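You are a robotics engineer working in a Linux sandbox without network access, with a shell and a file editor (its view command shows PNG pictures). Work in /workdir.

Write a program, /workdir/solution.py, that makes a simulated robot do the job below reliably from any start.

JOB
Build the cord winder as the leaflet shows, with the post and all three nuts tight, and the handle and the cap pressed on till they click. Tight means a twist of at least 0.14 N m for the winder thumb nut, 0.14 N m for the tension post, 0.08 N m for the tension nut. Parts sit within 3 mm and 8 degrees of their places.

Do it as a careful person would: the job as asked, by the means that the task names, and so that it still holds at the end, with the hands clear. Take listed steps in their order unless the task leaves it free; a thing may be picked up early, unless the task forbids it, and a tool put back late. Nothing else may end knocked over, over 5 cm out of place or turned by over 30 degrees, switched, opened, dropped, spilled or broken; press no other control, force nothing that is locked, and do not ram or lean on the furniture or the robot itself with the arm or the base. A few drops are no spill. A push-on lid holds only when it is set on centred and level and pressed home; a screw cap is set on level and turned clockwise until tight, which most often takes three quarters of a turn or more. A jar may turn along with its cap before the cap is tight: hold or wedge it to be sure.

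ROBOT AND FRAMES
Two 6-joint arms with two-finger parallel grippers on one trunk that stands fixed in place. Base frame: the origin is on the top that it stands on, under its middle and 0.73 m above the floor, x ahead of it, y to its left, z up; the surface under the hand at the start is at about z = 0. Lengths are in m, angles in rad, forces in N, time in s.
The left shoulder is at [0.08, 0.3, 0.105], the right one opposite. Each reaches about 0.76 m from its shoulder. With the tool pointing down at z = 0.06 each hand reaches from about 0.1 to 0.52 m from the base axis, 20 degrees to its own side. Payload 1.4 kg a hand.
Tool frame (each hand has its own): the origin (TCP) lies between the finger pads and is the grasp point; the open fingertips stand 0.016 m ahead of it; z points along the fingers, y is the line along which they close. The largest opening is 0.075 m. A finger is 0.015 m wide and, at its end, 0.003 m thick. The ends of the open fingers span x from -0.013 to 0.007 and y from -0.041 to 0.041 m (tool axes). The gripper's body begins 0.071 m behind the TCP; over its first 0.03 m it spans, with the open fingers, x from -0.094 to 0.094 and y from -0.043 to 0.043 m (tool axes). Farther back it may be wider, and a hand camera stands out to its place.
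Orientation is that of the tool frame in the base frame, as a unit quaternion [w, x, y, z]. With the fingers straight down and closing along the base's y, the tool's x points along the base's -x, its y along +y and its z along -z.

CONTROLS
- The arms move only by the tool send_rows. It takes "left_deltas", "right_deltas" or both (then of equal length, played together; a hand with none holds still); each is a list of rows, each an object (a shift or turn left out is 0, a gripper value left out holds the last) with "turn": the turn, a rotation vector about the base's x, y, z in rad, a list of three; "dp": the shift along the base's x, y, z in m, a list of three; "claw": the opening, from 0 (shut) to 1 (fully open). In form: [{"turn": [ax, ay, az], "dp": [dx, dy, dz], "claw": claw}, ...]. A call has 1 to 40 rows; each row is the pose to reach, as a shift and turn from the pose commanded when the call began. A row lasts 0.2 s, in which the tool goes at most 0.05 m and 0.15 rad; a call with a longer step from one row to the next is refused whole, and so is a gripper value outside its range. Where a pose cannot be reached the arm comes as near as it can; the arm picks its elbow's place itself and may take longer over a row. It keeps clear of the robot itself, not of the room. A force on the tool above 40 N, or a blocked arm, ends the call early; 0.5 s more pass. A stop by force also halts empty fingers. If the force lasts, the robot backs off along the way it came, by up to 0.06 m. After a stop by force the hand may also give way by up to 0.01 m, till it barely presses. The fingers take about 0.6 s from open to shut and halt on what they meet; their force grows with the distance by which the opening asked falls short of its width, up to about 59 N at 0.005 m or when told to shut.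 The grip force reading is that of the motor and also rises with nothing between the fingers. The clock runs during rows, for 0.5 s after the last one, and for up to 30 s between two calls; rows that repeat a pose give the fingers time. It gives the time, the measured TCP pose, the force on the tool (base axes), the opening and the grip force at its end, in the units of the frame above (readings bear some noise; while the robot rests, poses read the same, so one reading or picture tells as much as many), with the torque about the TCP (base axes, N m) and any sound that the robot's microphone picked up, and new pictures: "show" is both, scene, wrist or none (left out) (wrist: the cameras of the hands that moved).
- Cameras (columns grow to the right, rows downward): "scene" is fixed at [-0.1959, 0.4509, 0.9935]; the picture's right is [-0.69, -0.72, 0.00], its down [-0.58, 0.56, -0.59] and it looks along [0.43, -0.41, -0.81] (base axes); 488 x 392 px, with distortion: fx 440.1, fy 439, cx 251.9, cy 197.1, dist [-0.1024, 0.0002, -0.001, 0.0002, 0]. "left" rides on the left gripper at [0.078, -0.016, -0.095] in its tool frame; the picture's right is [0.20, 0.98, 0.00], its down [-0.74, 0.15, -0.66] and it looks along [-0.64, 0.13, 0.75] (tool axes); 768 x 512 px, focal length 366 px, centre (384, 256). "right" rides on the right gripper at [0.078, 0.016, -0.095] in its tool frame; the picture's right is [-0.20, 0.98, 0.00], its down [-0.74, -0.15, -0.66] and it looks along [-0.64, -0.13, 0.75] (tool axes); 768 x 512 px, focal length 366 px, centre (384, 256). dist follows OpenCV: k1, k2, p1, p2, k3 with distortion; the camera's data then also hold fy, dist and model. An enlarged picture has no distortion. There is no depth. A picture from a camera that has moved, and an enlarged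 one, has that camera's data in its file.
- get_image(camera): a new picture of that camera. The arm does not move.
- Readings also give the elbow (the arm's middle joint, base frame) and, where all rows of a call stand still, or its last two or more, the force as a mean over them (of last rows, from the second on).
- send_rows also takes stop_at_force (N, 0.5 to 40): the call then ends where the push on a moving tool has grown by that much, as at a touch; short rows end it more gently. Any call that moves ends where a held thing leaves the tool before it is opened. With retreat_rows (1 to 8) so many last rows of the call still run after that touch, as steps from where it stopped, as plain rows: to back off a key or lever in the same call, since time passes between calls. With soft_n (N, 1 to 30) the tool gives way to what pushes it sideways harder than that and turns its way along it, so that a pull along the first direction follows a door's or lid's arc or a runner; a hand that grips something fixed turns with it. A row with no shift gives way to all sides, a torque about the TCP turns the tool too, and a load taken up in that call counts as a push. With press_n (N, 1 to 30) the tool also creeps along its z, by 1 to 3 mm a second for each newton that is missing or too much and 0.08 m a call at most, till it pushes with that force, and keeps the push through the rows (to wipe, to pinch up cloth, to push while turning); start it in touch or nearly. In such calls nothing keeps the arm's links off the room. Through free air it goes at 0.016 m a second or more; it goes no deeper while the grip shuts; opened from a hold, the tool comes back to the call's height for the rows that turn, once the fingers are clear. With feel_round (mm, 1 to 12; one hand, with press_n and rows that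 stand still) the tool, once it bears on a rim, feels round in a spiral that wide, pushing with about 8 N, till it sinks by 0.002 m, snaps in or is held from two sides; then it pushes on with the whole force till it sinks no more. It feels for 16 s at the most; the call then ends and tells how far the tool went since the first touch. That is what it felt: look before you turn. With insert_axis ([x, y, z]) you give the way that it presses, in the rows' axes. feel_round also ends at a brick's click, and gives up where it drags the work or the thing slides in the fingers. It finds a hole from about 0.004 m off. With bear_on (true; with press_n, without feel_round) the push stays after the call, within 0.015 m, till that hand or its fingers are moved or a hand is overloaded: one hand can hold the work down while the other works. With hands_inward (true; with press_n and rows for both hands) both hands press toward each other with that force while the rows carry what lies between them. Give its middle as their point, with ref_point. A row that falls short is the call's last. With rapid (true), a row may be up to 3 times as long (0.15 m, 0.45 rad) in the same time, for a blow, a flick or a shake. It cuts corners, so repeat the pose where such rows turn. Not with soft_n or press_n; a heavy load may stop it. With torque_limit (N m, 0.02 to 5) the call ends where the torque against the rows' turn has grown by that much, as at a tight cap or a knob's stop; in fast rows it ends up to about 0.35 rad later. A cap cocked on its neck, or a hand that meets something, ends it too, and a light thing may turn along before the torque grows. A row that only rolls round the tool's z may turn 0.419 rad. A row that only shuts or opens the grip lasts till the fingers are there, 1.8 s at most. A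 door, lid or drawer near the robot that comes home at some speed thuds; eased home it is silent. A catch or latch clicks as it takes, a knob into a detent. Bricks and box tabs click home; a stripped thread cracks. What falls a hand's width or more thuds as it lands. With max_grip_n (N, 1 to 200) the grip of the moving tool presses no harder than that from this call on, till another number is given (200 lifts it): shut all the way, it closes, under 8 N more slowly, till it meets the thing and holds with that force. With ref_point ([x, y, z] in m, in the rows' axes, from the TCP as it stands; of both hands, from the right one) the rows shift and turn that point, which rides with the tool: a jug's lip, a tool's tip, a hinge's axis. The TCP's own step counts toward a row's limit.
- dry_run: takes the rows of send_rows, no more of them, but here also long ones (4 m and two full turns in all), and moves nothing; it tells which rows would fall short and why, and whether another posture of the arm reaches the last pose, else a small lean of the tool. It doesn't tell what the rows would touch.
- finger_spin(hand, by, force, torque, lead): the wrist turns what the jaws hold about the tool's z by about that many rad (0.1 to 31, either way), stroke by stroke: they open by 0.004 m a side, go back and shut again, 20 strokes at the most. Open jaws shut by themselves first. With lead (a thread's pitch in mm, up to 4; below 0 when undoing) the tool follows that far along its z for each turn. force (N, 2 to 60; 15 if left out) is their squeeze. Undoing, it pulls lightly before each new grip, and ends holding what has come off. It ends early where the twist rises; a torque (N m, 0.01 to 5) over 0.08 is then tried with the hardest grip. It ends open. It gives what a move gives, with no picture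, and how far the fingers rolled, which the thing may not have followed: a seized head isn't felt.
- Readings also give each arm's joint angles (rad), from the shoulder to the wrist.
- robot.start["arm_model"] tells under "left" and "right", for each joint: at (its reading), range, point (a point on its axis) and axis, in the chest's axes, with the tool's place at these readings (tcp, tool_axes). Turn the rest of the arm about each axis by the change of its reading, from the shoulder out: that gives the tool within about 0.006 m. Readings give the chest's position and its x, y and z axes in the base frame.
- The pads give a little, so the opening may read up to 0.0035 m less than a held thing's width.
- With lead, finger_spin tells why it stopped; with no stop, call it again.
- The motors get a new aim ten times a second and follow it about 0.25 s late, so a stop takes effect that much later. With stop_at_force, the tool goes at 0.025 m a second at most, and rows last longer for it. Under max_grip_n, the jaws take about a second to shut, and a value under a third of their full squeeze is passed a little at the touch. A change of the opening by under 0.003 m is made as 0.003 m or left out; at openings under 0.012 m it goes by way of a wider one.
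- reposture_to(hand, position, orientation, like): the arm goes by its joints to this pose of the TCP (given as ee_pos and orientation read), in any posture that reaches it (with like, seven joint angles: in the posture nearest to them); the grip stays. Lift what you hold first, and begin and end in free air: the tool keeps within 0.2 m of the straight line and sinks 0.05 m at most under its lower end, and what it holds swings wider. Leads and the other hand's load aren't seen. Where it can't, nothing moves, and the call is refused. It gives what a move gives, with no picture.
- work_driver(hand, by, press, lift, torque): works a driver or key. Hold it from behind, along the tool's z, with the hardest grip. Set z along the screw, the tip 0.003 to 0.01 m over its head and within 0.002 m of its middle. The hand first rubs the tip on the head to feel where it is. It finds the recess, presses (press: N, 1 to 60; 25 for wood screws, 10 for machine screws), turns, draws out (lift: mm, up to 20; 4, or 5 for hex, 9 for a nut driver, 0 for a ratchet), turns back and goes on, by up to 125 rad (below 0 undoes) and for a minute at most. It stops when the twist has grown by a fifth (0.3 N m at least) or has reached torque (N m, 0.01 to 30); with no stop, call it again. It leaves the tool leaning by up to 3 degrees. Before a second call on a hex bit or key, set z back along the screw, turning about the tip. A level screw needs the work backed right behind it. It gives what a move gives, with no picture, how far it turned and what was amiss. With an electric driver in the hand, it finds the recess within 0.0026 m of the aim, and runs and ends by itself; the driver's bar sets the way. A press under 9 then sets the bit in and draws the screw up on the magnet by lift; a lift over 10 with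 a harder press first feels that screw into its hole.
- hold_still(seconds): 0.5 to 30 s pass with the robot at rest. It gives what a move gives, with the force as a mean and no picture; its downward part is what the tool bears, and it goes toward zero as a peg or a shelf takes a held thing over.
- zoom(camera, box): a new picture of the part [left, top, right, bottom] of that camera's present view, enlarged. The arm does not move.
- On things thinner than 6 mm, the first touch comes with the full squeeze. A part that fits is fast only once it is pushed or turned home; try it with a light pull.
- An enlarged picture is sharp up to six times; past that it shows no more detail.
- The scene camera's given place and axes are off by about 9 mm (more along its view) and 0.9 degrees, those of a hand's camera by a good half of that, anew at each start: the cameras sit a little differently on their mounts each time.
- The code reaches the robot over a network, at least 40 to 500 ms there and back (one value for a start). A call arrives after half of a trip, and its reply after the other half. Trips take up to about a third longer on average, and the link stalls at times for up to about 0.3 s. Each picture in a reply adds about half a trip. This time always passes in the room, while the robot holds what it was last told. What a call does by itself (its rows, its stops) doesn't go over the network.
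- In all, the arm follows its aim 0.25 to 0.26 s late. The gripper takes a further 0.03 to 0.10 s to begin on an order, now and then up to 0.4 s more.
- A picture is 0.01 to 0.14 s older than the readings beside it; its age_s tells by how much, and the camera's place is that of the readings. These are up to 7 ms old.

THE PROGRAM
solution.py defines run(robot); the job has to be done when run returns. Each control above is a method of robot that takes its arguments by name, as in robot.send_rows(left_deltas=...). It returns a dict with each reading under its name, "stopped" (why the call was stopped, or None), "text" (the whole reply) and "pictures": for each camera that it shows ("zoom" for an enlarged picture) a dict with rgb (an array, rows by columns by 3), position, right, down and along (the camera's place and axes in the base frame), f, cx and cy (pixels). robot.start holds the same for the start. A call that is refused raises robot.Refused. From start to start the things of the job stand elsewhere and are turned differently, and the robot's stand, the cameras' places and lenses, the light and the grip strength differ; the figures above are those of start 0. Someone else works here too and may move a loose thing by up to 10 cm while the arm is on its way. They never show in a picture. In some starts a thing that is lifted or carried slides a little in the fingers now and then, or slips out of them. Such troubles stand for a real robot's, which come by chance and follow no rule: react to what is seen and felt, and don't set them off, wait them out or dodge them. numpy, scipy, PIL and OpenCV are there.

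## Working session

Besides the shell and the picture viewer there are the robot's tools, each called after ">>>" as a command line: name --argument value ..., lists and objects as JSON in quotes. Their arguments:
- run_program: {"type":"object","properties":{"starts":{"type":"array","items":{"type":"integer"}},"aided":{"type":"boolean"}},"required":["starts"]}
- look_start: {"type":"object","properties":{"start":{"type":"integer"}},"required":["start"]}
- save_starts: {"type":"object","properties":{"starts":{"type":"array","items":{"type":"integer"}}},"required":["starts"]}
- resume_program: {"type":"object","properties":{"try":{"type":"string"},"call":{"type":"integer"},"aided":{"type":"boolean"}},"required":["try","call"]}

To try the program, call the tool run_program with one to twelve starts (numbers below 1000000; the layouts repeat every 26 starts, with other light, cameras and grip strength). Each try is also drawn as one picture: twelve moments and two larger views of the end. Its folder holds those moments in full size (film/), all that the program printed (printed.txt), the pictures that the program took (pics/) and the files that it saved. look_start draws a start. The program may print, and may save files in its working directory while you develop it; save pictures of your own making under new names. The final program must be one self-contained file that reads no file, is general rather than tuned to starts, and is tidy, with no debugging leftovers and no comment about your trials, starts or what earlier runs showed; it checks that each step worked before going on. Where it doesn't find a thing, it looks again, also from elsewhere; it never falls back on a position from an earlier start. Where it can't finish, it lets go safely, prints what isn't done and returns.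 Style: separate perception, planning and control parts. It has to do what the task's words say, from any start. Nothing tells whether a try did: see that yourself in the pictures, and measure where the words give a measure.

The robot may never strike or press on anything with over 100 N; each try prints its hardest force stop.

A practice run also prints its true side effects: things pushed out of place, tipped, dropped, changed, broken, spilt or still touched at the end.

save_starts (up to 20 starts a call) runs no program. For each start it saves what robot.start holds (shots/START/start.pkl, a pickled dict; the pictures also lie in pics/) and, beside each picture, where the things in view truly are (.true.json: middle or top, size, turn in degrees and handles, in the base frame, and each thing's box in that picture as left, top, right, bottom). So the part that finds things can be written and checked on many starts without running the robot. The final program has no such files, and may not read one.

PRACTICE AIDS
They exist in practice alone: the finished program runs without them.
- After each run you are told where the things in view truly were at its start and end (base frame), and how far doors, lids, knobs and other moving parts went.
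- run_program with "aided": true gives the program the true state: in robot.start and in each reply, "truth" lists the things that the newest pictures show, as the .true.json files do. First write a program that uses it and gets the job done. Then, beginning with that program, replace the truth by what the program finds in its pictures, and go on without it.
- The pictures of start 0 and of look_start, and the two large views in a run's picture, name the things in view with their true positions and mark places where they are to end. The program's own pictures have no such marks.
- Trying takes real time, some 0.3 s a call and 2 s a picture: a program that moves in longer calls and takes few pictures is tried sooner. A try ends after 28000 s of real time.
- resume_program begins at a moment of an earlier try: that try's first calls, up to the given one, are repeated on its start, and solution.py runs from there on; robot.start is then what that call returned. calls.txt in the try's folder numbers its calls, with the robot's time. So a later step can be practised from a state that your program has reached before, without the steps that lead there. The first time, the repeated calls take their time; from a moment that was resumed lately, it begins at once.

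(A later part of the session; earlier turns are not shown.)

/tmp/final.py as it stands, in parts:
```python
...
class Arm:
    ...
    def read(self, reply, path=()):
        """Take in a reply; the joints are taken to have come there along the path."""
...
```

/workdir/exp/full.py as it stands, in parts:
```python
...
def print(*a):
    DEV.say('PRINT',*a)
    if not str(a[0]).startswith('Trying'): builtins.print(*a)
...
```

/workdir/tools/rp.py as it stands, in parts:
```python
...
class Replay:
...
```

```bash
cd /workdir; cat src/j_skills.py
```

```text
# ======================================================================================
# Control: taking, leaving and fitting parts
# ======================================================================================

class Hold:
    """A part in a hand."""

    def __init__(self, rig, arm, part, grasp):
        self.rig, self.arm, self.part, self.kind, self.grasp = rig, arm, part, part.kind, grasp
        self.origin, rig.hold = part.pose, self
        rig.room.things.remove(part)

    @classmethod
    def take(cls, rig, part, taking):
        """Grip a loose part and lift it; one that is kept in a holder has to come straight out of it first."""
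        arm = cls.reach_for(rig, part, taking)
        hold = cls.close(rig, arm, part, taking.grasp)
        kept = bool(holders_near(rig.room.things, part.kind, part.middle, 9 * MM))
        for lift, draw in [(28 * MM, 0.0), (0.0, Taking.DRAW)] if kept else [(Taking.LIFT, Taking.DRAW)]:
            shortfall = arm.withdraw(lift, draw)
            DEV.say('  pull out', shortfall * 1e3, arm.force)  #DEV
            if shortfall > 13 * MM:
                hold.glide(hold.origin, 8 * MM)
                hold.let_go(Taking.LIFT)
                raise Trouble(f"the {part.kind.name} does not come away")
        return hold

    @classmethod
    def shove(cls, rig, part, taking, way):
        """Slide a loose part along a way with the shut fingers."""
        arm = cls.reach_for(rig, part, taking)
        for share in (0, 1.1) if taking.press else (1.1,):
            arm.glide(shifted(part.pose @ taking.grasp.hand, share * way), 4 * MM, taking.press)
        part.pose = shifted(part.pose, way)
        arm.glide(shifted(arm.hand, 4 * MM * (EZ - unit(way) * (not taking.press))))
        arm.withdraw(Taking.LIFT, Taking.DRAW)

    @classmethod
    def reach_for(cls, rig, part, taking):
        """Go over a loose part, look at it again and come down, feeling for the ground if it is near. Gives the arm."""
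        arm, grasp, others = rig.arms[taking.arm.side], taking.grasp, rig.room.without(part).things
        below = room_below(part, grasp, taking.gap, ground_of(part, others))
        view = cls.hover(rig, arm, part, taking)
        rig.sight_marks(view)
        picture = arm.enlarged(view, part.middle, part.mesh.size + 14 * MM)
        fit = refit_part(view, picture, part, 13 * MM, others, rig.height_doubt(view, part.middle))
        DEV.note('refit', view, part=part, fit=fit)  #DEV
        if fit.support < 0.3:
            raise Trouble(f"the {part.kind.name} is not where it was")
        before, part.pose = part.pose, view.camera @ fit.pose
        if not part.kind.sides:
            grasp.hand = upright(0, 0, 0, azimuth((inv(part.pose) @ before)[:3, 0])) @ grasp.hand
        cls.come_down(arm, part, grasp)
        sunk = arm.touch_down(part.pose @ grasp.hand, Grasp.PAD, below, 9 * MM) if below < 4.5 * MM else None
        DEV.say('  touch below %.1f' % (below * 1e3), sunk and sunk * 1e3, arm.force)  #DEV
        if sunk is not None:
            if sunk < below - 7 * MM:
                raise Trouble(f"the fingers met something over the {part.kind.name}")
            aside = (with_depth_mended(view, part, below - sunk, MM) - part.pose)[:2, 3]
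            part.pose = shifted(part.pose, [*aside, below - sunk])
            arm.glide(shifted(part.pose @ grasp.hand, -min(below, 0.7 * MM) * EZ))
        return arm

    @staticmethod
    def hover(rig, arm, part, taking):
        rig.use(arm)
        rig.travel(arm, arm.model.solve(backed_off(part.pose @ taking.grasp.hand, Taking.LIFT, Taking.DRAW)), taking.gap)
        return rig.look(arm)

    @staticmethod
    def come_down(arm, part, grasp):
        goal = part.pose @ grasp.hand
        arm.glide(backed_off(goal, Taking.LIFT + 2 * MM), 10 * MM)
        arm.trim(Grasp.PAD, apply(goal, Grasp.PAD), 1.5 * MM, 2)
        arm.glide(goal, 7 * MM)
        if (apply(arm.hand, Grasp.PAD) - apply(goal, Grasp.PAD))[2] > 7 * MM:
            raise Trouble(f"the fingers met something over the {part.kind.name}")

    @classmethod
    def close(cls, rig, arm, part, grasp):
        arm.settle(part.pose @ grasp.hand, Grasp.PAD)
        miss = apply(part.pose @ grasp.hand, Grasp.PAD) - apply(arm.hand, Grasp.PAD)  #DEV
        arm.grip(part.kind.squeeze)
        DEV.say('  closed gap %.1f of %.1f' % (arm.gap * 1e3, grasp.width * 1e3), miss * 1e3, arm.force)  #DEV
        if not -4.5 * MM < arm.gap - grasp.width < 2.5 * MM:
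            raise Trouble(f"the fingers did not close on the {part.kind.name}")
        return cls(rig, arm, part, grasp.closed(inv(part.pose) @ arm.hand))

    @property
    def pose(self):
        return self.arm.hand @ inv(self.grasp.hand)

    @property
    def foot(self):
        """The middle of the part's lower end, in the hand's frame."""
        return apply(inv(self.grasp.hand), self.kind.height * EZ * (self.pose[2, 2] < 0))

    def is_held(self):
        return self.arm.gap > max(self.grasp.width - 9 * MM, 0.25 * self.grasp.width)

    def look(self):
        """Find how the part sits between the fingers. Gives the view."""
        if not self.is_held():
            raise Trouble(f"the {self.kind.name} has slipped out")
        view = self.rig.look(self.arm)
        picture = self.arm.enlarged(view, apply(self.pose, self.part.mesh.centre), self.part.mesh.size + 6 * MM)
        fit = fit_load(view, picture, self.kind, self.grasp.hand)
        DEV.say('  load sup %.2f' % fit.support, difference(self.arm.model.mount @ fit.pose, inv(self.grasp.hand)) * DEV.U6)  #DEV
        DEV.note('load', view, part=self.part, fit=fit, hand=self.grasp.hand)  #DEV
        if fit.support > 0.25:
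            self.grasp = Grasp(self.kind, inv(self.arm.model.mount @ fit.pose), self.grasp.width)
        return view

    def carry_over(self, goal):
        """Carry the part to the lift above the best pose of a goal. Gives that pose."""
        cost, T = goal.best(self.arm.model, self.rig.room_of(self.arm), self.grasp)
        if cost == np.inf:
            cost, T = goal.best(self.arm.model, self.rig.room_of(self.arm), self.grasp, -3 * MM)
        if cost == np.inf:
            raise Trouble(f"the {self.kind.name} cannot be left as it is held")
        self.rig.travel(self.arm, self.arm.model.solve(shifted(T, goal.lift * EZ) @ self.grasp.hand), load=self.grasp.load)
        return T

    def glide(self, T, pace=15 * MM):
        self.arm.glide(T @ self.grasp.hand, pace)

    def release(self):
        self.arm.relax()
        self.arm.set_gap(min(self.grasp.width + Grasp.ROOM_TO_LEAVE + MM, FULL_OPENING))

    def let_go(self, lift, T=None):
        """Leave the part, which then is at the pose T if that is known better than the hand tells."""
        self.part.pose = self.pose if T is None else T
        self.release()
        self.rig.hold = None
        self.rig.room.things.append(self.part)
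        self.arm.withdraw(lift)

    def set_down(self, goal):
        T = self.carry_over(goal)
        self.look()
        self.glide(shifted(T, 6 * MM * EZ))
        self.arm.touch_down(T @ self.grasp.hand, self.foot, -MM, 7 * MM)
        self.let_go(goal.lift, self.kind.grounded(self.pose, self.kind.bottom(T)))

    def lower(self):
        """Leave the part on whatever is straight under it."""
        with contextlib.suppress(Trouble):
            self.arm.touch_down(self.arm.hand, self.foot, 0.0, self.kind.bottom(self.pose))
        self.let_go(30 * MM)

    def gauge(self, view, T):
        """Correct how deep the part is thought to sit in the hand, by standing it where its pose is known to be T."""
        self.glide(shifted(T, 7 * MM * EZ), 8 * MM)
        sunk = self.arm.touch_down(T @ self.grasp.hand, self.foot, 0.0, 9 * MM)
        DEV.say('  gauge', sunk and sunk * 1e3)  #DEV
        if sunk is not None and abs(sunk) < 7 * MM:
            sight = apply(self.pose, self.part.mesh.centre) - apply(self.arm.hand, view.arm.mount[:3, 3])
            self.grasp.hand = inv(shifted(self.pose, sight * sunk / min(sight[2], -0.05))) @ self.arm.hand
        self.glide(shifted(T, 4 * MM * EZ))

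    def has_tipped(self):
        """Whether a new look shows that the part has turned between the fingers."""
        before = self.grasp.hand[2, :3]
        self.look()
        return angle_between(before, self.grasp.hand[2, :3]) > 9 * DEG

    def height_over(self, T):
        """How high the part's foot is over where it would be in the pose T."""
        return (apply(self.arm.hand, self.foot) - apply(T @ self.grasp.hand, self.foot))[2]

    def poise(self, T):
        """Bring the part down to a pose in free air, its foot truly over its place. Gives how far the arm droops."""
        droop = 0.0
        if not -1.2 * MM < self.height_over(T) < 3 * MM:
            self.glide(shifted(T, 3 * MM * EZ), 8 * MM)
            droop = np.clip(3 * MM - self.height_over(T), -MM, 6 * MM)
            self.glide(shifted(T, droop * EZ), 3 * MM)
        self.arm.trim(self.foot, apply(T @ self.grasp.hand, self.foot), 0.5 * MM, 4)
        return droop

    def can_be_at(self, T):
        """Whether the hand can hold the part in a pose, with room to spare for the joints."""
        body = self.rig.body(self.arm)
        q = self.arm.model.solve(np.array([shifted(T, rise * EZ) for rise in (0, 6 * MM)]) @ self.grasp.hand)
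        return body.reaches(q).all() and body.clearance(q).min() > -MM

    def line_up(self, T, wanted, period):
        """Turn the part at the pose T till it points in a wanted direction, give or take whole periods."""
        least = wrap((wanted - azimuth(T[:3, 0])) * 2 * np.pi / period) * period / (2 * np.pi)
        goal = next((each for each in spun(T, np.array([least, least - np.sign(least) * period])) if self.can_be_at(each)), T)
        for each in (T, goal):
            self.glide(shifted(each, 4 * MM * EZ), 8 * MM)
        self.poise(goal)

    def lead_through(self, seat, gate, tooth=0.0, stride=MM):
        """Lower the part past a height at which it may catch. Gives the seat as turned or shifted, or None.

        It feels for teeth by turning, else ever further sideways, mostly along the pads, where it is least sure."""
        random, across = np.random.default_rng(round(self.arm.reply["clock"])), unit(self.arm.hand[:3, 1] * [1, 1, 0])
        for attempt in range(10 if tooth else 8):
            aim = turned(seat, tooth * ((attempt + 1) // 2) * (-1) ** attempt * EZ)
            if not tooth:
                aside = random.uniform(0.3, 0.5) * (-1) ** attempt * stride * np.cross(across, EZ) + random.uniform(-0.25, 0.25) * MM * across
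                aim = shifted(aim, attempt * aside)
            if attempt and tooth and not self.can_be_at(shifted(aim, gate * EZ)):
                continue
            droop = self.poise(shifted(aim, (gate + 2.5 * MM) * EZ))
            e0 = apply(self.arm.hand, self.foot) - apply(aim @ self.grasp.hand, self.foot)  #DEV
            self.glide(shifted(aim, (gate + min(droop, 2 * MM) - 7 * MM) * EZ), 2.5 * MM)
            DEV.gate(self, gate, attempt, e0, apply(self.arm.hand, self.foot) - apply(aim @ self.grasp.hand, self.foot), droop)  #DEV
            if self.height_over(aim) < gate - 2.8 * MM:
                return aim
            if self.kind.tips and self.has_tipped():
                break
        return None

    def press_home(self):
        """Press down ever harder till the part clicks. Tells whether it did."""
        arm = self.arm
        arm.grip(200)
        for force in (8, 15, 22, 28, 34, 40, 45):
            if self.rig.clicked() or arm.force[2] > 32:
                break
            arm.exert(self.pose[:3, 3], -force * EZ)
            DEV.say('  press', force, arm.force, self.pose[2, 3] * 1e3, arm.heard)  #DEV
        return self.rig.clicked()


class Screwing:
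    """Turns a part that sits on its thread home, stroke by stroke, and tightens it."""

    def __init__(self, hold, seat, twist):
        self.hold, self.arm, self.axis, self.twist = hold, hold.arm, seat[:3, 3], twist
        self.body = hold.rig.body(hold.arm, hold.grasp.width + Grasp.ROOM_TO_LEAVE + MM)
        self.squeeze = 80 * twist + 4

    def arc_of(self, hand):
        return arc_nearest(screwing_arcs(self.body, hand, self.axis, MM))

    def run(self):
        """Tells whether the part has become tight."""
        arm, kind = self.arm, self.hold.kind
        self.start_thread()
        hand = turned(arm.hand, swing_between(arm.hand[:3, 2], -EZ))
        hand[:3, 3] = self.axis + (kind.waists[0, 1] + 2 * MM + FINGER_TIP[0, 2]) * EZ
        arc = self.arc_of(hand)
        if arc is None:
            raise Trouble(f"there is no room to turn the {kind.name}")
        self.hold.release()
        at, turned_by = np.clip(0, *arc), 0.0
        arm.glide(turned(hand, at * EZ))
        DEV.say('  arc', np.array(arc) / DEG)  #DEV
        while turned_by < 16 * 2 * np.pi:
            arm.circle(hand, self.axis, at, arc[1])
            arm.grip(self.squeeze)
            if not self.hold.is_held():
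                raise Trouble(f"the {kind.name} is not on its thread")
            stiff = self.stroke(hand, arc[1], arc[0])
            turned_by += arc[1] - arc[0]
            self.hold.release()
            at = self.angle_of(hand, arc[0])
            if stiff or turned_by > 7 * 2 * np.pi:
                start = min(arc[0] + 100 * DEG, arc[1])
                arm.circle(hand, self.axis, at, start)
                if self.tighten(hand, start, arc[0]):
                    return True
                self.hold.release()
                at = self.angle_of(hand, start)
        return False

    def angle_of(self, hand, near):
        """By how much the hand is turned from a pose."""
        return near + wrap(azimuth(self.arm.hand[:3, 0]) - azimuth(hand[:3, 0]) - near)

    def start_thread(self):
        """Press lightly while turning the part back and then forward, without letting go of it."""
        hand = shifted(self.arm.hand, (self.axis - self.hold.pose[:3, 3]) * [1, 1, 0])
        arc = self.arc_of(hand)
        if arc and arc[0] <= 0 <= arc[1]:
            self.arm.grip(self.squeeze)
            self.stroke(hand, 0, arc[1], 2.5)
            self.stroke(hand, arc[1], arc[0], 2.5)

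    def stroke(self, hand, start, end, force=1.5):
        """Turn with a light grip, in which a seated part slips. Tells whether the part resisted."""
        try:
            self.arm.circle(hand, self.axis, start, end, force)
        except Trouble:
            DEV.say('  stroke stopped', self.arm.reply['stopped'])  #DEV
            if np.linalg.norm(self.arm.force) > 20:
                raise
            return True
        DEV.stroke(self, hand, end)  #DEV
        return self.arm.twist > 0.07 + 0.35 * self.twist

    def tighten(self, hand, start, end):
        """Turn by small steps with the hardest grip. Tells whether the twist rose well over what counts as tight."""
        arm, enough, twists = self.arm, 0.11 + 1.8 * self.twist, [0.0]
        arm.grip(200)
        for angle in np.arange(start - 4 * DEG, end, -4 * DEG):
            arm.follow(arm.model.solve(turned(hand, angle * EZ)[None]))
            twists.append(arm.twist)
            DEV.twisted(self, hand, angle)  #DEV
            if twists[-1] > enough or len(twists) > 8 and max(twists) < 0.14:
                break
        return max(twists) > 0.85 * enough
```

```bash
cd /workdir; cat tools/rp.py; cat /tmp/sh.py; cat > /tmp/q.py <<'E'
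exec(open('/workdir/tools/rp.py').read())
R=Replay('038_start253')
for n in list(range(880,1010)):
    c=R.calls[n]
    r=c[2] if isinstance(c,(list,tuple)) else c
    tr=r.get('truth') if isinstance(r,dict) else None
    if tr:
        s=[t for t in tr if 'spring' in t.get('name','')]
        if s: print(n,c[0],s)
E
python /tmp/q.py | cut -c1-260 | head -40
```

```text
# replay helpers
import sys; sys.path.insert(0,'/workdir/tools')
import dev,numpy as np,glob,pickle,time
dev.one_thread()
np.set_printoptions(suppress=True,linewidth=200,precision=1)
dev.load_src(globals())
class _D:
    def __getattr__(s,k): return lambda *a,**kw:None
DEV=_D()
KBN={k.name:k for k in KIT}
class Replay:
    def __init__(s,run):
        s.run=run if '/' in run else '/workdir/runs/'+run; s.L=dev.read_log(s.run); s.F=dev.pic_files(s.run)
        s.start=s.L[0][3]
        for p in s.start['pictures'].values(): p['rgb']=np.zeros((512,768,3),np.uint8)
        s.views={n:kw for n,name,kw,r,t in s.L if name=='note:view'}
        s.calls={n:(name,kw,r) for n,name,kw,r,t in s.L if not name.startswith('note')}
    def notes(s,tag): return [(n,kw) for n,name,kw,r,t in s.L if name=='note:'+tag]
    def last_view(s,n,side=None): return max(m for m,v in s.views.items() if m<=n and side in(None,v['side']))
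    def arm(s,n,side=None,errors=None):
        v=s.views[s.last_view(n,side)]; A=TrueArm(v['side'],s.start); A.set_errors(v['errors'] if errors is None else errors); A.mount=v['mount']; return A
    def things(s,n):
        return [Thing(KBN[k].mesh,T.astype(float),KBN[k]) if k in KBN else Thing(globals()[k],T.astype(float)) for k,T in s.views[s.last_view(n)]['things']]
    def pic(s,n):
        cam=next(iter(s.calls[n][2]['pictures'])); p=dict(s.calls[n][2]['pictures'][cam]); p['rgb']=cv2.imread(s.F[n,cam])[:,:,::-1].copy(); return Picture(p)
    def view(s,n,errors=None):
        n=s.last_view(n); v=s.views[n]; return View(s.arm(n,errors=errors),v['q'],v['lag'],v['gap'],s.pic(n))
    def hand(s,n,side):
        A=s.arm(n,side); return A.hand(A.kinematics.from_reply(s.calls[n][2]))
def name_of(t): return t.kind.name if t.kind else next(n for n,m in globals().items() if m is t.mesh)
import sys
exec(open('/workdir/tools/rp.py').read())
R=Replay(sys.argv[1]); ns=[int(a) for a in sys.argv[2:]]
tiles=[]
for n in ns:
    im=cv2.resize(R.pic(n).rgb,(510,340)); im=np.clip(255*(im/255.)**0.7,0,255).astype(np.uint8); cv2.putText(im,str(n),(5,20),0,0.7,(255,255,0),2); tiles.append(im)
while len(tiles)%3: tiles.append(tiles[0]*0)
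cv2.imwrite('/tmp/sh.png',np.vstack([np.hstack(tiles[i:i+3]) for i in range(0,len(tiles),3)])[:,:,::-1])
880 get_image [{'name': 'tension spring', 'centre': [0.504, -0.412, 0.007], 'size': [0.009, 0.01, 0.014], 'yaw': 75.0, 'tilt': 0, 'foot_top_z': [0.0, 0.014]}]
881 zoom [{'name': 'tension spring', 'centre': [0.504, -0.412, 0.007], 'size': [0.009, 0.01, 0.014], 'yaw': 75.0, 'tilt': 0, 'foot_top_z': [0.0, 0.014]}]
882 send_rows [{'name': 'tension spring', 'centre': [0.504, -0.412, 0.007], 'size': [0.009, 0.01, 0.014], 'yaw': 75.0, 'tilt': 0, 'foot_top_z': [0.0, 0.014]}]
883 get_image [{'name': 'tension spring', 'centre': [0.504, -0.412, 0.007], 'size': [0.009, 0.01, 0.014], 'yaw': 75.0, 'tilt': 0, 'foot_top_z': [0.0, 0.014]}]
884 zoom [{'name': 'tension spring', 'centre': [0.504, -0.412, 0.007], 'size': [0.009, 0.01, 0.014], 'yaw': 75.0, 'tilt': 0, 'foot_top_z': [0.0, 0.014]}]
885 send_rows [{'name': 'tension spring', 'centre': [0.504, -0.412, 0.007], 'size': [0.009, 0.01, 0.014], 'yaw': 75.0, 'tilt': 0, 'foot_top_z': [0.0, 0.014]}]
886 send_rows [{'name': 'tension spring', 'centre': [0.504, -0.412, 0.007], 'size': [0.009, 0.01, 0.014], 'yaw': 75.0, 'tilt': 0, 'foot_top_z': [0.0, 0.014]}]
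887 get_image [{'name': 'tension spring', 'centre': [0.504, -0.412, 0.007], 'size': [0.009, 0.01, 0.014], 'yaw': 75.0, 'tilt': 0, 'foot_top_z': [0.0, 0.014]}]
888 zoom [{'name': 'tension spring', 'centre': [0.504, -0.412, 0.007], 'size': [0.009, 0.01, 0.014], 'yaw': 75.0, 'tilt': 0, 'foot_top_z': [0.0, 0.014]}]
889 send_rows [{'name': 'tension spring', 'centre': [0.504, -0.412, 0.007], 'size': [0.009, 0.01, 0.014], 'yaw': 75.0, 'tilt': 0, 'foot_top_z': [0.0, 0.014]}]
890 send_rows [{'name': 'tension spring', 'centre': [0.504, -0.412, 0.007], 'size': [0.009, 0.01, 0.014], 'yaw': 75.0, 'tilt': 0, 'foot_top_z': [0.0, 0.014]}]
891 send_rows [{'name': 'tension spring', 'centre': [0.504, -0.412, 0.007], 'size': [0.009, 0.01, 0.014], 'yaw': 75.0, 'tilt': 0, 'foot_top_z': [0.0, 0.014]}]
892 send_rows [{'name': 'tension spring', 'centre': [0.504, -0.412, 0.007], 'size': [0.009, 0.01, 0.014], 'yaw': 75.0, 'tilt': 0, 'foot_top_z': [0.0, 0.014]}]
893 send_rows [{'name': 'tension spring', 'centre': [0.504, -0.412, 0.007], 'size': [0.009, 0.01, 0.014], 'yaw': 75.0, 'tilt': 0, 'foot_top_z': [0.0, 0.014]}]
894 send_rows [{'name': 'tension spring', 'centre': [0.503, -0.411, 0.041], 'size': [0.009, 0.01, 0.014], 'yaw': 75.0, 'tilt': 1, 'foot_top_z': [0.034, 0.048]}]
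895 send_rows [{'name': 'tension spring', 'centre': [0.403, -0.153, 0.116], 'size': [0.009, 0.01, 0.014], 'yaw': -88.0, 'tilt': 0, 'foot_top_z': [0.109, 0.123]}]
896 send_rows [{'name': 'tension spring', 'centre': [0.401, -0.148, 0.093], 'size': [0.009, 0.01, 0.014], 'yaw': -93.0, 'tilt': 1, 'foot_top_z': [0.086, 0.1]}]
897 get_image [{'name': 'tension spring', 'centre': [0.401, -0.148, 0.093], 'size': [0.009, 0.01, 0.014], 'yaw': -93.0, 'tilt': 1, 'foot_top_z': [0.086, 0.1]}]
898 zoom [{'name': 'tension spring', 'centre': [0.401, -0.148, 0.093], 'size': [0.009, 0.01, 0.014], 'yaw': -93.0, 'tilt': 1, 'foot_top_z': [0.086, 0.1]}]
899 send_rows [{'name': 'tension spring', 'centre': [0.401, -0.149, 0.098], 'size': [0.009, 0.01, 0.014], 'yaw': -110.0, 'tilt': 25, 'foot_top_z': [0.089, 0.107]}]
900 get_image [{'name': 'tension spring', 'centre': [0.401, -0.149, 0.098], 'size': [0.009, 0.01, 0.014], 'yaw': -110.0, 'tilt': 25, 'foot_top_z': [0.089, 0.107]}]
901 zoom [{'name': 'tension spring', 'centre': [0.401, -0.149, 0.098], 'size': [0.009, 0.01, 0.014], 'yaw': -110.0, 'tilt': 25, 'foot_top_z': [0.089, 0.107]}]
902 send_rows [{'name': 'tension spring', 'centre': [0.401, -0.149, 0.098], 'size': [0.009, 0.01, 0.014], 'yaw': -110.0, 'tilt': 26, 'foot_top_z': [0.09, 0.107]}]
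903 send_rows [{'name': 'tension spring', 'centre': [0.401, -0.149, 0.098], 'size': [0.009, 0.01, 0.014], 'yaw': -110.0, 'tilt': 26, 'foot_top_z': [0.09, 0.107]}]
904 send_rows [{'name': 'tension spring', 'centre': [0.401, -0.149, 0.098], 'size': [0.009, 0.01, 0.014], 'yaw': -110.0, 'tilt': 26, 'foot_top_z': [0.09, 0.107]}]
905 send_rows [{'name': 'tension spring', 'centre': [0.401, -0.149, 0.098], 'size': [0.009, 0.01, 0.014], 'yaw': -110.0, 'tilt': 26, 'foot_top_z': [0.09, 0.107]}]
906 send_rows [{'name': 'tension spring', 'centre': [0.401, -0.15, 0.087], 'size': [0.009, 0.01, 0.014], 'yaw': -111.0, 'tilt': 33, 'foot_top_z': [0.078, 0.096]}]
907 get_image [{'name': 'tension spring', 'centre': [0.401, -0.15, 0.087], 'size': [0.009, 0.01, 0.014], 'yaw': -111.0, 'tilt': 33, 'foot_top_z': [0.078, 0.096]}]
908 zoom [{'name': 'tension spring', 'centre': [0.401, -0.15, 0.087], 'size': [0.009, 0.01, 0.014], 'yaw': -111.0, 'tilt': 33, 'foot_top_z': [0.078, 0.096]}]
909 send_rows [{'name': 'tension spring', 'centre': [0.401, -0.151, 0.083], 'size': [0.009, 0.01, 0.014], 'yaw': -111.0, 'tilt': 36, 'foot_top_z': [0.074, 0.092]}]
910 send_rows [{'name': 'tension spring', 'centre': [0.401, -0.151, 0.083], 'size': [0.009, 0.01, 0.014], 'yaw': -111.0, 'tilt': 36, 'foot_top_z': [0.074, 0.092]}]
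911 send_rows [{'name': 'tension spring', 'centre': [0.401, -0.151, 0.078], 'size': [0.009, 0.01, 0.014], 'yaw': -112.0, 'tilt': 37, 'foot_top_z': [0.069, 0.087]}]
912 send_rows [{'name': 'tension spring', 'centre': [0.401, -0.151, 0.078], 'size': [0.009, 0.01, 0.014], 'yaw': -112.0, 'tilt': 37, 'foot_top_z': [0.069, 0.087]}]
913 get_image [{'name': 'tension spring', 'centre': [0.401, -0.151, 0.078], 'size': [0.009, 0.01, 0.014], 'yaw': -112.0, 'tilt': 37, 'foot_top_z': [0.069, 0.087]}]
914 zoom [{'name': 'tension spring', 'centre': [0.401, -0.151, 0.078], 'size': [0.009, 0.01, 0.014], 'yaw': -112.0, 'tilt': 37, 'foot_top_z': [0.069, 0.087]}]
915 send_rows [{'name': 'tension spring', 'centre': [0.401, -0.151, 0.078], 'size': [0.009, 0.01, 0.014], 'yaw': -112.0, 'tilt': 37, 'foot_top_z': [0.069, 0.087]}]
916 get_image [{'name': 'tension spring', 'centre': [0.401, -0.151, 0.078], 'size': [0.009, 0.01, 0.014], 'yaw': -112.0, 'tilt': 37, 'foot_top_z': [0.069, 0.087]}]
917 zoom [{'name': 'tension spring', 'centre': [0.401, -0.151, 0.078], 'size': [0.009, 0.01, 0.014], 'yaw': -112.0, 'tilt': 37, 'foot_top_z': [0.069, 0.087]}]
918 send_rows [{'name': 'tension spring', 'centre': [0.401, -0.151, 0.078], 'size': [0.009, 0.01, 0.014], 'yaw': -112.0, 'tilt': 37, 'foot_top_z': [0.069, 0.087]}]
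919 get_image [{'name': 'tension spring', 'centre': [0.401, -0.151, 0.078], 'size': [0.009, 0.01, 0.014], 'yaw': -112.0, 'tilt': 37, 'foot_top_z': [0.069, 0.087]}]
```

```bash
cd /workdir; python /tmp/sh.py 038_start253 888 898 901 908 914 917; cat src/f_finding.py | sed -n '/^def fit_load/,/^def [a-z_]*(/p'; grep -n "^def \|^class " src/f_finding.py
```

```text
def fit_load(view, picture, kind, hand):
    """Fit a part between the fingers, given the pose that the hand should have in the part's frame."""
    to_camera = inv(view.arm.mount)

    def fit_near(prior, shift, turn):
        hinge = carry(prior[:3, 3] - apply(to_camera, Grasp.PAD))
        spread = hinge @ in_axes(to_camera[:3, :3], spread_of([shift, 0.3 * MM, shift], [0.5 * DEG, turn, 0.5 * DEG])) @ hinge.T
        spread += in_axes(prior[:3, :3], spread_of(0, [0, 0, 6 * DEG * (kind is not GUIDE or max(abs(hand[:2, 1])) < 0.98)]))
        return fit_closely(picture, kind.mesh, prior, prior, spread, view.hand_parts)

    fit = fit_near(to_camera @ inv(hand), 1.2 * MM, 2 * DEG)
    window = picture.around(kind.mesh, apply(fit.pose, kind.mesh.centre), 14 * MM, kind.mesh.pitches[0])
    pixels = max(4, int(1.8 * MM / kind.mesh.pitches[0]))
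    for turns in ([0], [-24, -16, -8, 8, 16, 24]):
        slips = [to_camera @ shifted(turned(inv(hand), turn * DEG * EY, Grasp.PAD), [x * MM, 0, z * MM])
                 for turn, x, z in lattice(turns, [-4, 0, 4], [0, 4])]
        _, T = max((slide(window, kind.mesh, T, pixels, view.hand_parts, 100) for T in slips), key=lambda item: item[0])
        slipped = fit_near(to_camera @ inv(Grasp.centred(inv(view.arm.mount @ T))), 3 * MM, (5 if any(turns) else 2) * DEG)
        doubtful = kind is SPRING and not any(turns) and np.linalg.norm((slipped.pose - fit.pose)[:3, 3]) > 4 * MM
        fit = slipped if slipped.support > max(fit.support + (0.14 if doubtful else 0.08), 0.32) else fit
    return fit
10:class Thing:
21:def hiding(view, things, point, radius):
30:def tone_slopes(view, weights, z):
39:def outline_search(views, sides, weights, z, yaws, count):
58:def box_sides(half_x, half_y):
63:def fit_in_view(view, mesh, place, spread, reaches, picture=None, others=(), count=400):
69:def find_plate(view):
80:def sight_mark(calibration, view, mark, things=()):
101:def find_board(views):
115:def find_leaflet(views):
152:def turn_to_arm(picture, T, others):
166:def fit_closely(picture, mesh, T, prior, spread, others):
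177:def turns_to_try(kind, T):
186:def level_under(things, point):
195:def ground_of(part, things):
201:def holders_near(things, kind, point, radius):
207:def along_sight(view, T, point, rise):
213:def resting_guesses(view, kind, point, things):
224:def leaning_guesses(view, kind, point, things):
233:def at_rest(view, kind, T, things):
250:def sunk(kind, T, things):
257:def bore_contrast(picture, kind, T):
266:def fit_part(view, picture, kind, T, things):
285:def search_part(view, picture, kind, point, radius, things, guesses=resting_guesses):
305:def refit_part(view, picture, part, radius, things, doubt):
324:def with_depth_mended(view, part, rise, doubt):
331:def fit_seated(view, picture, kind, seat, things, rises=(0,)):
350:def fit_load(view, picture, kind, hand):
```

View /tmp/sh.png

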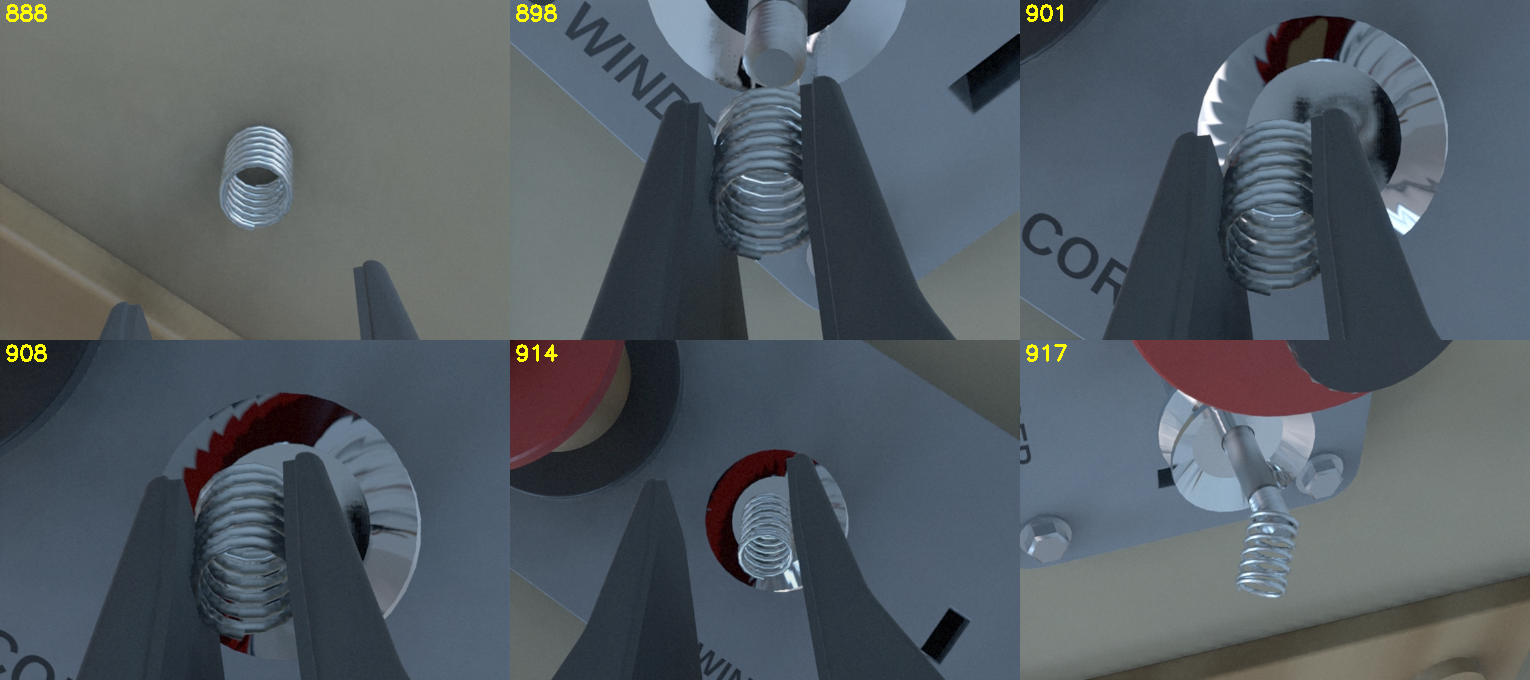

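```bash
cd /workdir; sed -n 145,349p src/f_finding.py
```

```text
            merit = scores(places, offset)
            place = places[merit.argmax()]
        refined.append((merit.max(), place))
    merit, (x, y, yaw) = max(refined, key=lambda item: item[0])
    return upright(x, y, 0, yaw) if merit > 0.4 else None


def turn_to_arm(picture, T, others):
    """The turn by whole teeth that lays the arm of a crank wheel, in the pose T, on the one in the picture."""
    window = picture.around(CRANK.mesh, apply(T, ARM_TOP * MM * EZ), 25 * MM, 0.6 * MM)

    def evidence(turn):
        edges = Edges(window, CRANK_ARM, T @ turn, others, 150)
        if len(edges) < 8:
            return 0.0
        offsets, sureness, _ = edges.search(T @ turn, 3)
        return (np.mean(sureness * (np.abs(offsets) < 2)) - 0.2) * edges.length

    return max(hinged(twist(EZ), full_circle(CRANK_TEETH)), key=evidence)


def fit_closely(picture, mesh, T, prior, spread, others):
    """Fit a part whose pose T is right within about two millimetres; all is in the camera's axes."""
    for pitch, reaches in zip(mesh.pitches[1:], [(6, 4, 3), (5, 3.5, 2.5, 2.5)]):
        window = picture.around(mesh, apply(T, mesh.centre), 10 * pitch, pitch)
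        fit = fit_edges(window, mesh, T, prior, spread, others, reaches, 300)
        T = fit.pose
        if mesh is CRANK.mesh and pitch > mesh.pitches[-1]:
            T, prior = np.array([T, prior]) @ turn_to_arm(picture, T, others)
    return fit


def turns_to_try(kind, T):
    """The turns about the vertical that give a part in the pose T a new look."""
    if abs(T[2, 2]) > 0.98:
        steps = {0: 1, 18: 4, 60: 8, 180: 16, 360: 56}[round(kind.period / DEG)]
        return np.arange(steps) * kind.period / steps
    steps = 2 * int(np.clip(kind.height / MM / 1.8, 18 if kind.mesh.wire else 8, 40))
    return full_circle(steps)[:steps // 2 if kind.reversible else steps]


def level_under(things, point):
    """The height of the plate or the board at a point, or else of the table."""
    for mesh, top in ((PLATE, PLATE_TOP), (BOARD, BOARD_TOP)):
        for thing in things:
            if thing.mesh is mesh and mesh.distance(apply(inv(thing.pose), [[*point[:2], 5 * MM]]))[0] < 0:
                return top * MM
    return 0.0


def ground_of(part, things):
    """The height of what a part lies on; under a disc on its peg that is the board."""
    bottom = part.kind.bottom(part.pose)
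    return max(min(level_under(things, part.middle), bottom), bottom - 10 * MM, 0.0)


def holders_near(things, kind, point, radius):
    """The poses in which the board's holders near a point keep a part of a kind."""
    poses = [thing.pose @ T for thing in things if thing.mesh is BOARD for held, T in HOLDERS if held is kind]
    return [T for T in poses if np.linalg.norm((T[:3, 3] - point)[:2]) < radius]


def along_sight(view, T, point, rise):
    """T moved along the line of sight through a point till it lies higher by rise."""
    sight = point - view.camera[:3, 3]
    return shifted(T, sight * rise / min(sight[2], -0.02))


def resting_guesses(view, kind, point, things):
    """For each way to rest, the poses that a part could have with its middle on the line of sight through a point."""
    for rest in kind.rests:
        T = shifted(rest, point - apply(rest, kind.mesh.centre))
        raised = along_sight(view, T, point, BOARD_TOP * MM - kind.bottom(T))
        T = along_sight(view, T, point, level_under(things, apply(raised, kind.mesh.centre)) - kind.bottom(T))
        yield hinged(twist(EZ, apply(T, kind.mesh.centre)), turns_to_try(kind, T)) @ T
    for T in holders_near(things, kind, point, 20 * MM):
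        yield [T]


def leaning_guesses(view, kind, point, things):
    """The same for a part that is propped up by something else."""
    for tilt in np.array([16, 32, 48, 70, 110, 132, 148, 164][:4 if kind.reversible else 8]) * DEG:
        T = pose(rotation=rot(tilt * EX))
        T = shifted(T, point - apply(T, kind.mesh.centre))
        T = along_sight(view, T, point, level_under(things, point) - kind.bottom(T))
        yield hinged(twist(EZ, apply(T, kind.mesh.centre)), full_circle(int(8 + 16 * np.sin(tilt)))) @ T


def at_rest(view, kind, T, things):
    """The resting pose that is next to T as the view sees it, or None."""
    down, middle = -T[2, :3], apply(T, kind.mesh.centre)
    holders = [H for H in holders_near(things, kind, middle, 7 * MM) if H[:3, 2] @ T[:3, 2] > 0.9]
    rest = holders[0] if holders else min(kind.rests, key=lambda rest: kind.apart(down, -rest[2, :3]))
    if kind.apart(down, -rest[2, :3]) > 10 * DEG:
        return None
    face = -rest[2, :3]
    if not kind.sides:
        face = np.r_[unit(down[:2]) * np.linalg.norm(face[:2]), abs(face[2]) * np.sign(down[2]) if kind.reversible else face[2]]
    T = turned(T, swing_between(T[:3, :3] @ face, -EZ), middle)
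    raised = along_sight(view, T, middle, BOARD_TOP * MM - kind.bottom(T))
    levels = [kind.bottom(rest)] if holders else [level_under(things, p) for p in (apply(raised, kind.mesh.centre), middle)]
    level = min(levels, key=lambda level: abs(level - kind.bottom(T)))
    return along_sight(view, T, middle, level - kind.bottom(T))


def sunk(kind, T, things):
    """How deep a part would be in the table, the plate or the board."""
    skin = apply(T, kind.skin[:, :3])
    fixtures = [thing for thing in things if thing.mesh in (PLATE, BOARD)]
    return -min([kind.bottom(T)] + [thing.mesh.distance(apply(inv(thing.pose), skin)).min() for thing in fixtures])


def bore_contrast(picture, kind, T):
    """How uneven the end that faces the camera looks, and how squarely it faces it."""
    facing = -T[:3, 2] @ unit(T[:3, 3])
    spots = np.vstack([ring(radius, (facing > 0) * kind.height / MM, 16) for radius in (1, 2.2, 3.4, 5, 6)]) * MM
    lightness = np.log(sample(cv2.GaussianBlur(picture.rgb, (0, 0), 2), picture.project(apply(T, spots))).sum(-1) + 15.0)
    plane = np.c_[spots[:, :2], np.ones(len(spots))]
    return np.std(lightness - plane @ np.linalg.lstsq(plane, lightness, rcond=None)[0]), facing


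def fit_part(view, picture, kind, T, things):
    """Fit a part near a pose in the world, resting on level ground unless the picture says otherwise."""
    back, R = inv(view.camera), view.camera[:3, :3].T
    others = hiding(view, things, apply(T, kind.mesh.centre), kind.mesh.size)
    fit = fit_closely(picture, kind.mesh, back @ T, back @ T, spread_of(8 * MM, 12 * DEG), others)
    fit.evidence -= 0.15 * abs(fit.evidence)
    found = view.camera @ fit.pose
    rest, depth = at_rest(view, kind, found, things), sunk(kind, found, things)
    sunken = depth > 2 * MM
    if rest is None and not sunken:
        return fit
    leeway = 12 * DEG if rest is None else 0.6 * DEG
    rest = along_sight(view, found, apply(found, kind.mesh.centre), depth) if rest is None else rest
    spread = in_axes(R, spread_of([5 * MM, 5 * MM, 0.5 * MM], [leeway, leeway, 10 * DEG]))
    level = fit_closely(picture, kind.mesh, back @ rest, back @ rest, spread, others)
    level.evidence -= abs(level.evidence) * np.clip((abs(kind.bottom(view.camera @ level.pose) - kind.bottom(rest)) - 2 * MM) / (6 * MM), 0, 1)
    return level if sunken or level.evidence > fit.evidence else fit


def search_part(view, picture, kind, point, radius, things, guesses=resting_guesses):
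    """The fits of a part within a radius of a point, the best first."""
    back, mesh = inv(view.camera), kind.mesh
    window = picture.around(mesh, apply(back, point), radius, mesh.pitches[0])
    others = hiding(view, things, point, mesh.size)
    pixels = int(radius * window.f / apply(back, point)[2])
    found = []
    for group in guesses(view, kind, point, things):
        slid = sorted((slide_search(window, mesh, back @ T, pixels, others) for T in group), key=lambda item: -item[0])
        rivals = [item for item in slid if item[1][:3, 2] @ slid[0][1][:3, 2] < 0]
        found += slid[:1 + (len(slid) > 8)] + rivals[:1]
    found.sort(key=lambda item: -item[0])
    fits = [fit_part(view, picture, kind, view.camera @ T, things) for score, T in found[:6] if score >= 0.6 * found[0][0]]
    for fit in fits if kind.blind else ():
        contrast, facing = bore_contrast(picture, kind, fit.pose)
        if abs(facing) > 0.2 and (contrast > 0.06) != (facing < 0):
            fit.evidence -= 0.6 * abs(fit.evidence)
    return sorted(fits, key=lambda fit: -fit.evidence)


def refit_part(view, picture, part, radius, things, doubt):
    """Fit a part that should be within a radius of where it was, turned much as it was, and as high within a doubt."""
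    back, mesh, R = inv(view.camera), part.mesh, view.camera[:3, :3].T
    window = picture.around(mesh, apply(back, part.middle), radius, mesh.pitches[0])
    pixels, others = int(radius * window.f / apply(back, part.middle)[2]), hiding(view, things, part.middle, mesh.size)
    fits, sight = [], unit(part.middle - view.camera[:3, 3])
    steepness = min(abs(sight[2]) / 0.6, 1)
    for rise in (0, -2 * doubt * steepness, 2 * doubt * steepness):
        T = along_sight(view, part.pose, part.middle, rise)
        slid = slide_search(window, mesh, back @ T, pixels, others)[1]
        T = turned(slid, swing_between(slid[:3, 2], R @ T[:3, 2]), apply(slid, mesh.centre))
        fits.append(fit_closely(picture, mesh, T, T, in_axes(R, spread_of(6 * MM, [1.5 * DEG, 1.5 * DEG, 8 * DEG])), others))
    fit = max(fits, key=lambda fit: fit.support)
    seen = Thing(mesh, view.camera @ fit.pose, part.kind)
    DEV.say('  refit sup %.2f' % fit.support, (seen.middle - part.middle) * 1e3, 'doubt %.1f' % (doubt * 1e3))  #DEV
    fit.pose = back @ with_depth_mended(view, seen, (part.middle - seen.middle)[2], doubt)
    return fit


def with_depth_mended(view, part, rise, doubt):
    """A pose, moved along the line of sight by the share of a rise (known within a doubt) that the view leaves open."""
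    drop = (view.camera[:3, 3] - part.middle)[2]
    error = drop * 0.2 * MM / max(part.kind.waists[:, 0].max(), 0.5 * part.mesh.size)
    return along_sight(view, part.pose, part.middle, rise * error ** 2 / (error ** 2 + doubt ** 2))


def fit_seated(view, picture, kind, seat, things, rises=(0,)):
    """Fit a part that should be on the axis of its seat, about one of the rises over it; a broad one may be cocked."""
    back = inv(view.camera)
    others = hiding(view, things, apply(seat, kind.mesh.centre), kind.mesh.size)
    spread = in_axes(back[:3, :3], spread_of([1.0 * MM, 1.0 * MM, 4 * MM], [1.5 * DEG, 1.5 * DEG, 6 * DEG]))
    turns = np.array([0, -6, 6, -12, 12]) * DEG if kind.sides else turns_to_try(kind, seat)
    guesses = [(back @ shifted(T, rise * EZ), rise) for T in spun(seat, turns) for rise in rises]
    window = picture.around(kind.mesh, apply(back @ seat, kind.mesh.centre), 8 * MM + max(rises), kind.mesh.pitches[0])
    slid = sorted(((*slide_search(window, kind.mesh, T, 4, others), T, rise) for T, rise in guesses), key=lambda item: -item[0])
    slid[3:] = [item for item in slid if all(abs(item[3] - leader[3]) > 5 * MM for leader in slid[:3])][:1]
    fits = [fit_closely(picture, kind.mesh, T, pose(prior[:3, 3], T[:3, :3]), spread, others) for _, T, prior, _ in slid]
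    best = max(fits, key=lambda fit: fit.support * min(fit.visible / 0.4, 1))
    if best.support > 0.5 or kind.radius < 13 * MM:
        return best
    cocked = [back @ turned(view.camera @ best.pose, rot(turn * EZ) @ EX * 9 * DEG) for turn in full_circle(8)]
    fit = max((fit_closely(picture, kind.mesh, T, T, 4 * spread, others) for T in cocked), key=lambda fit: fit.support)
    return fit if fit.support > best.support + 0.1 else best
```

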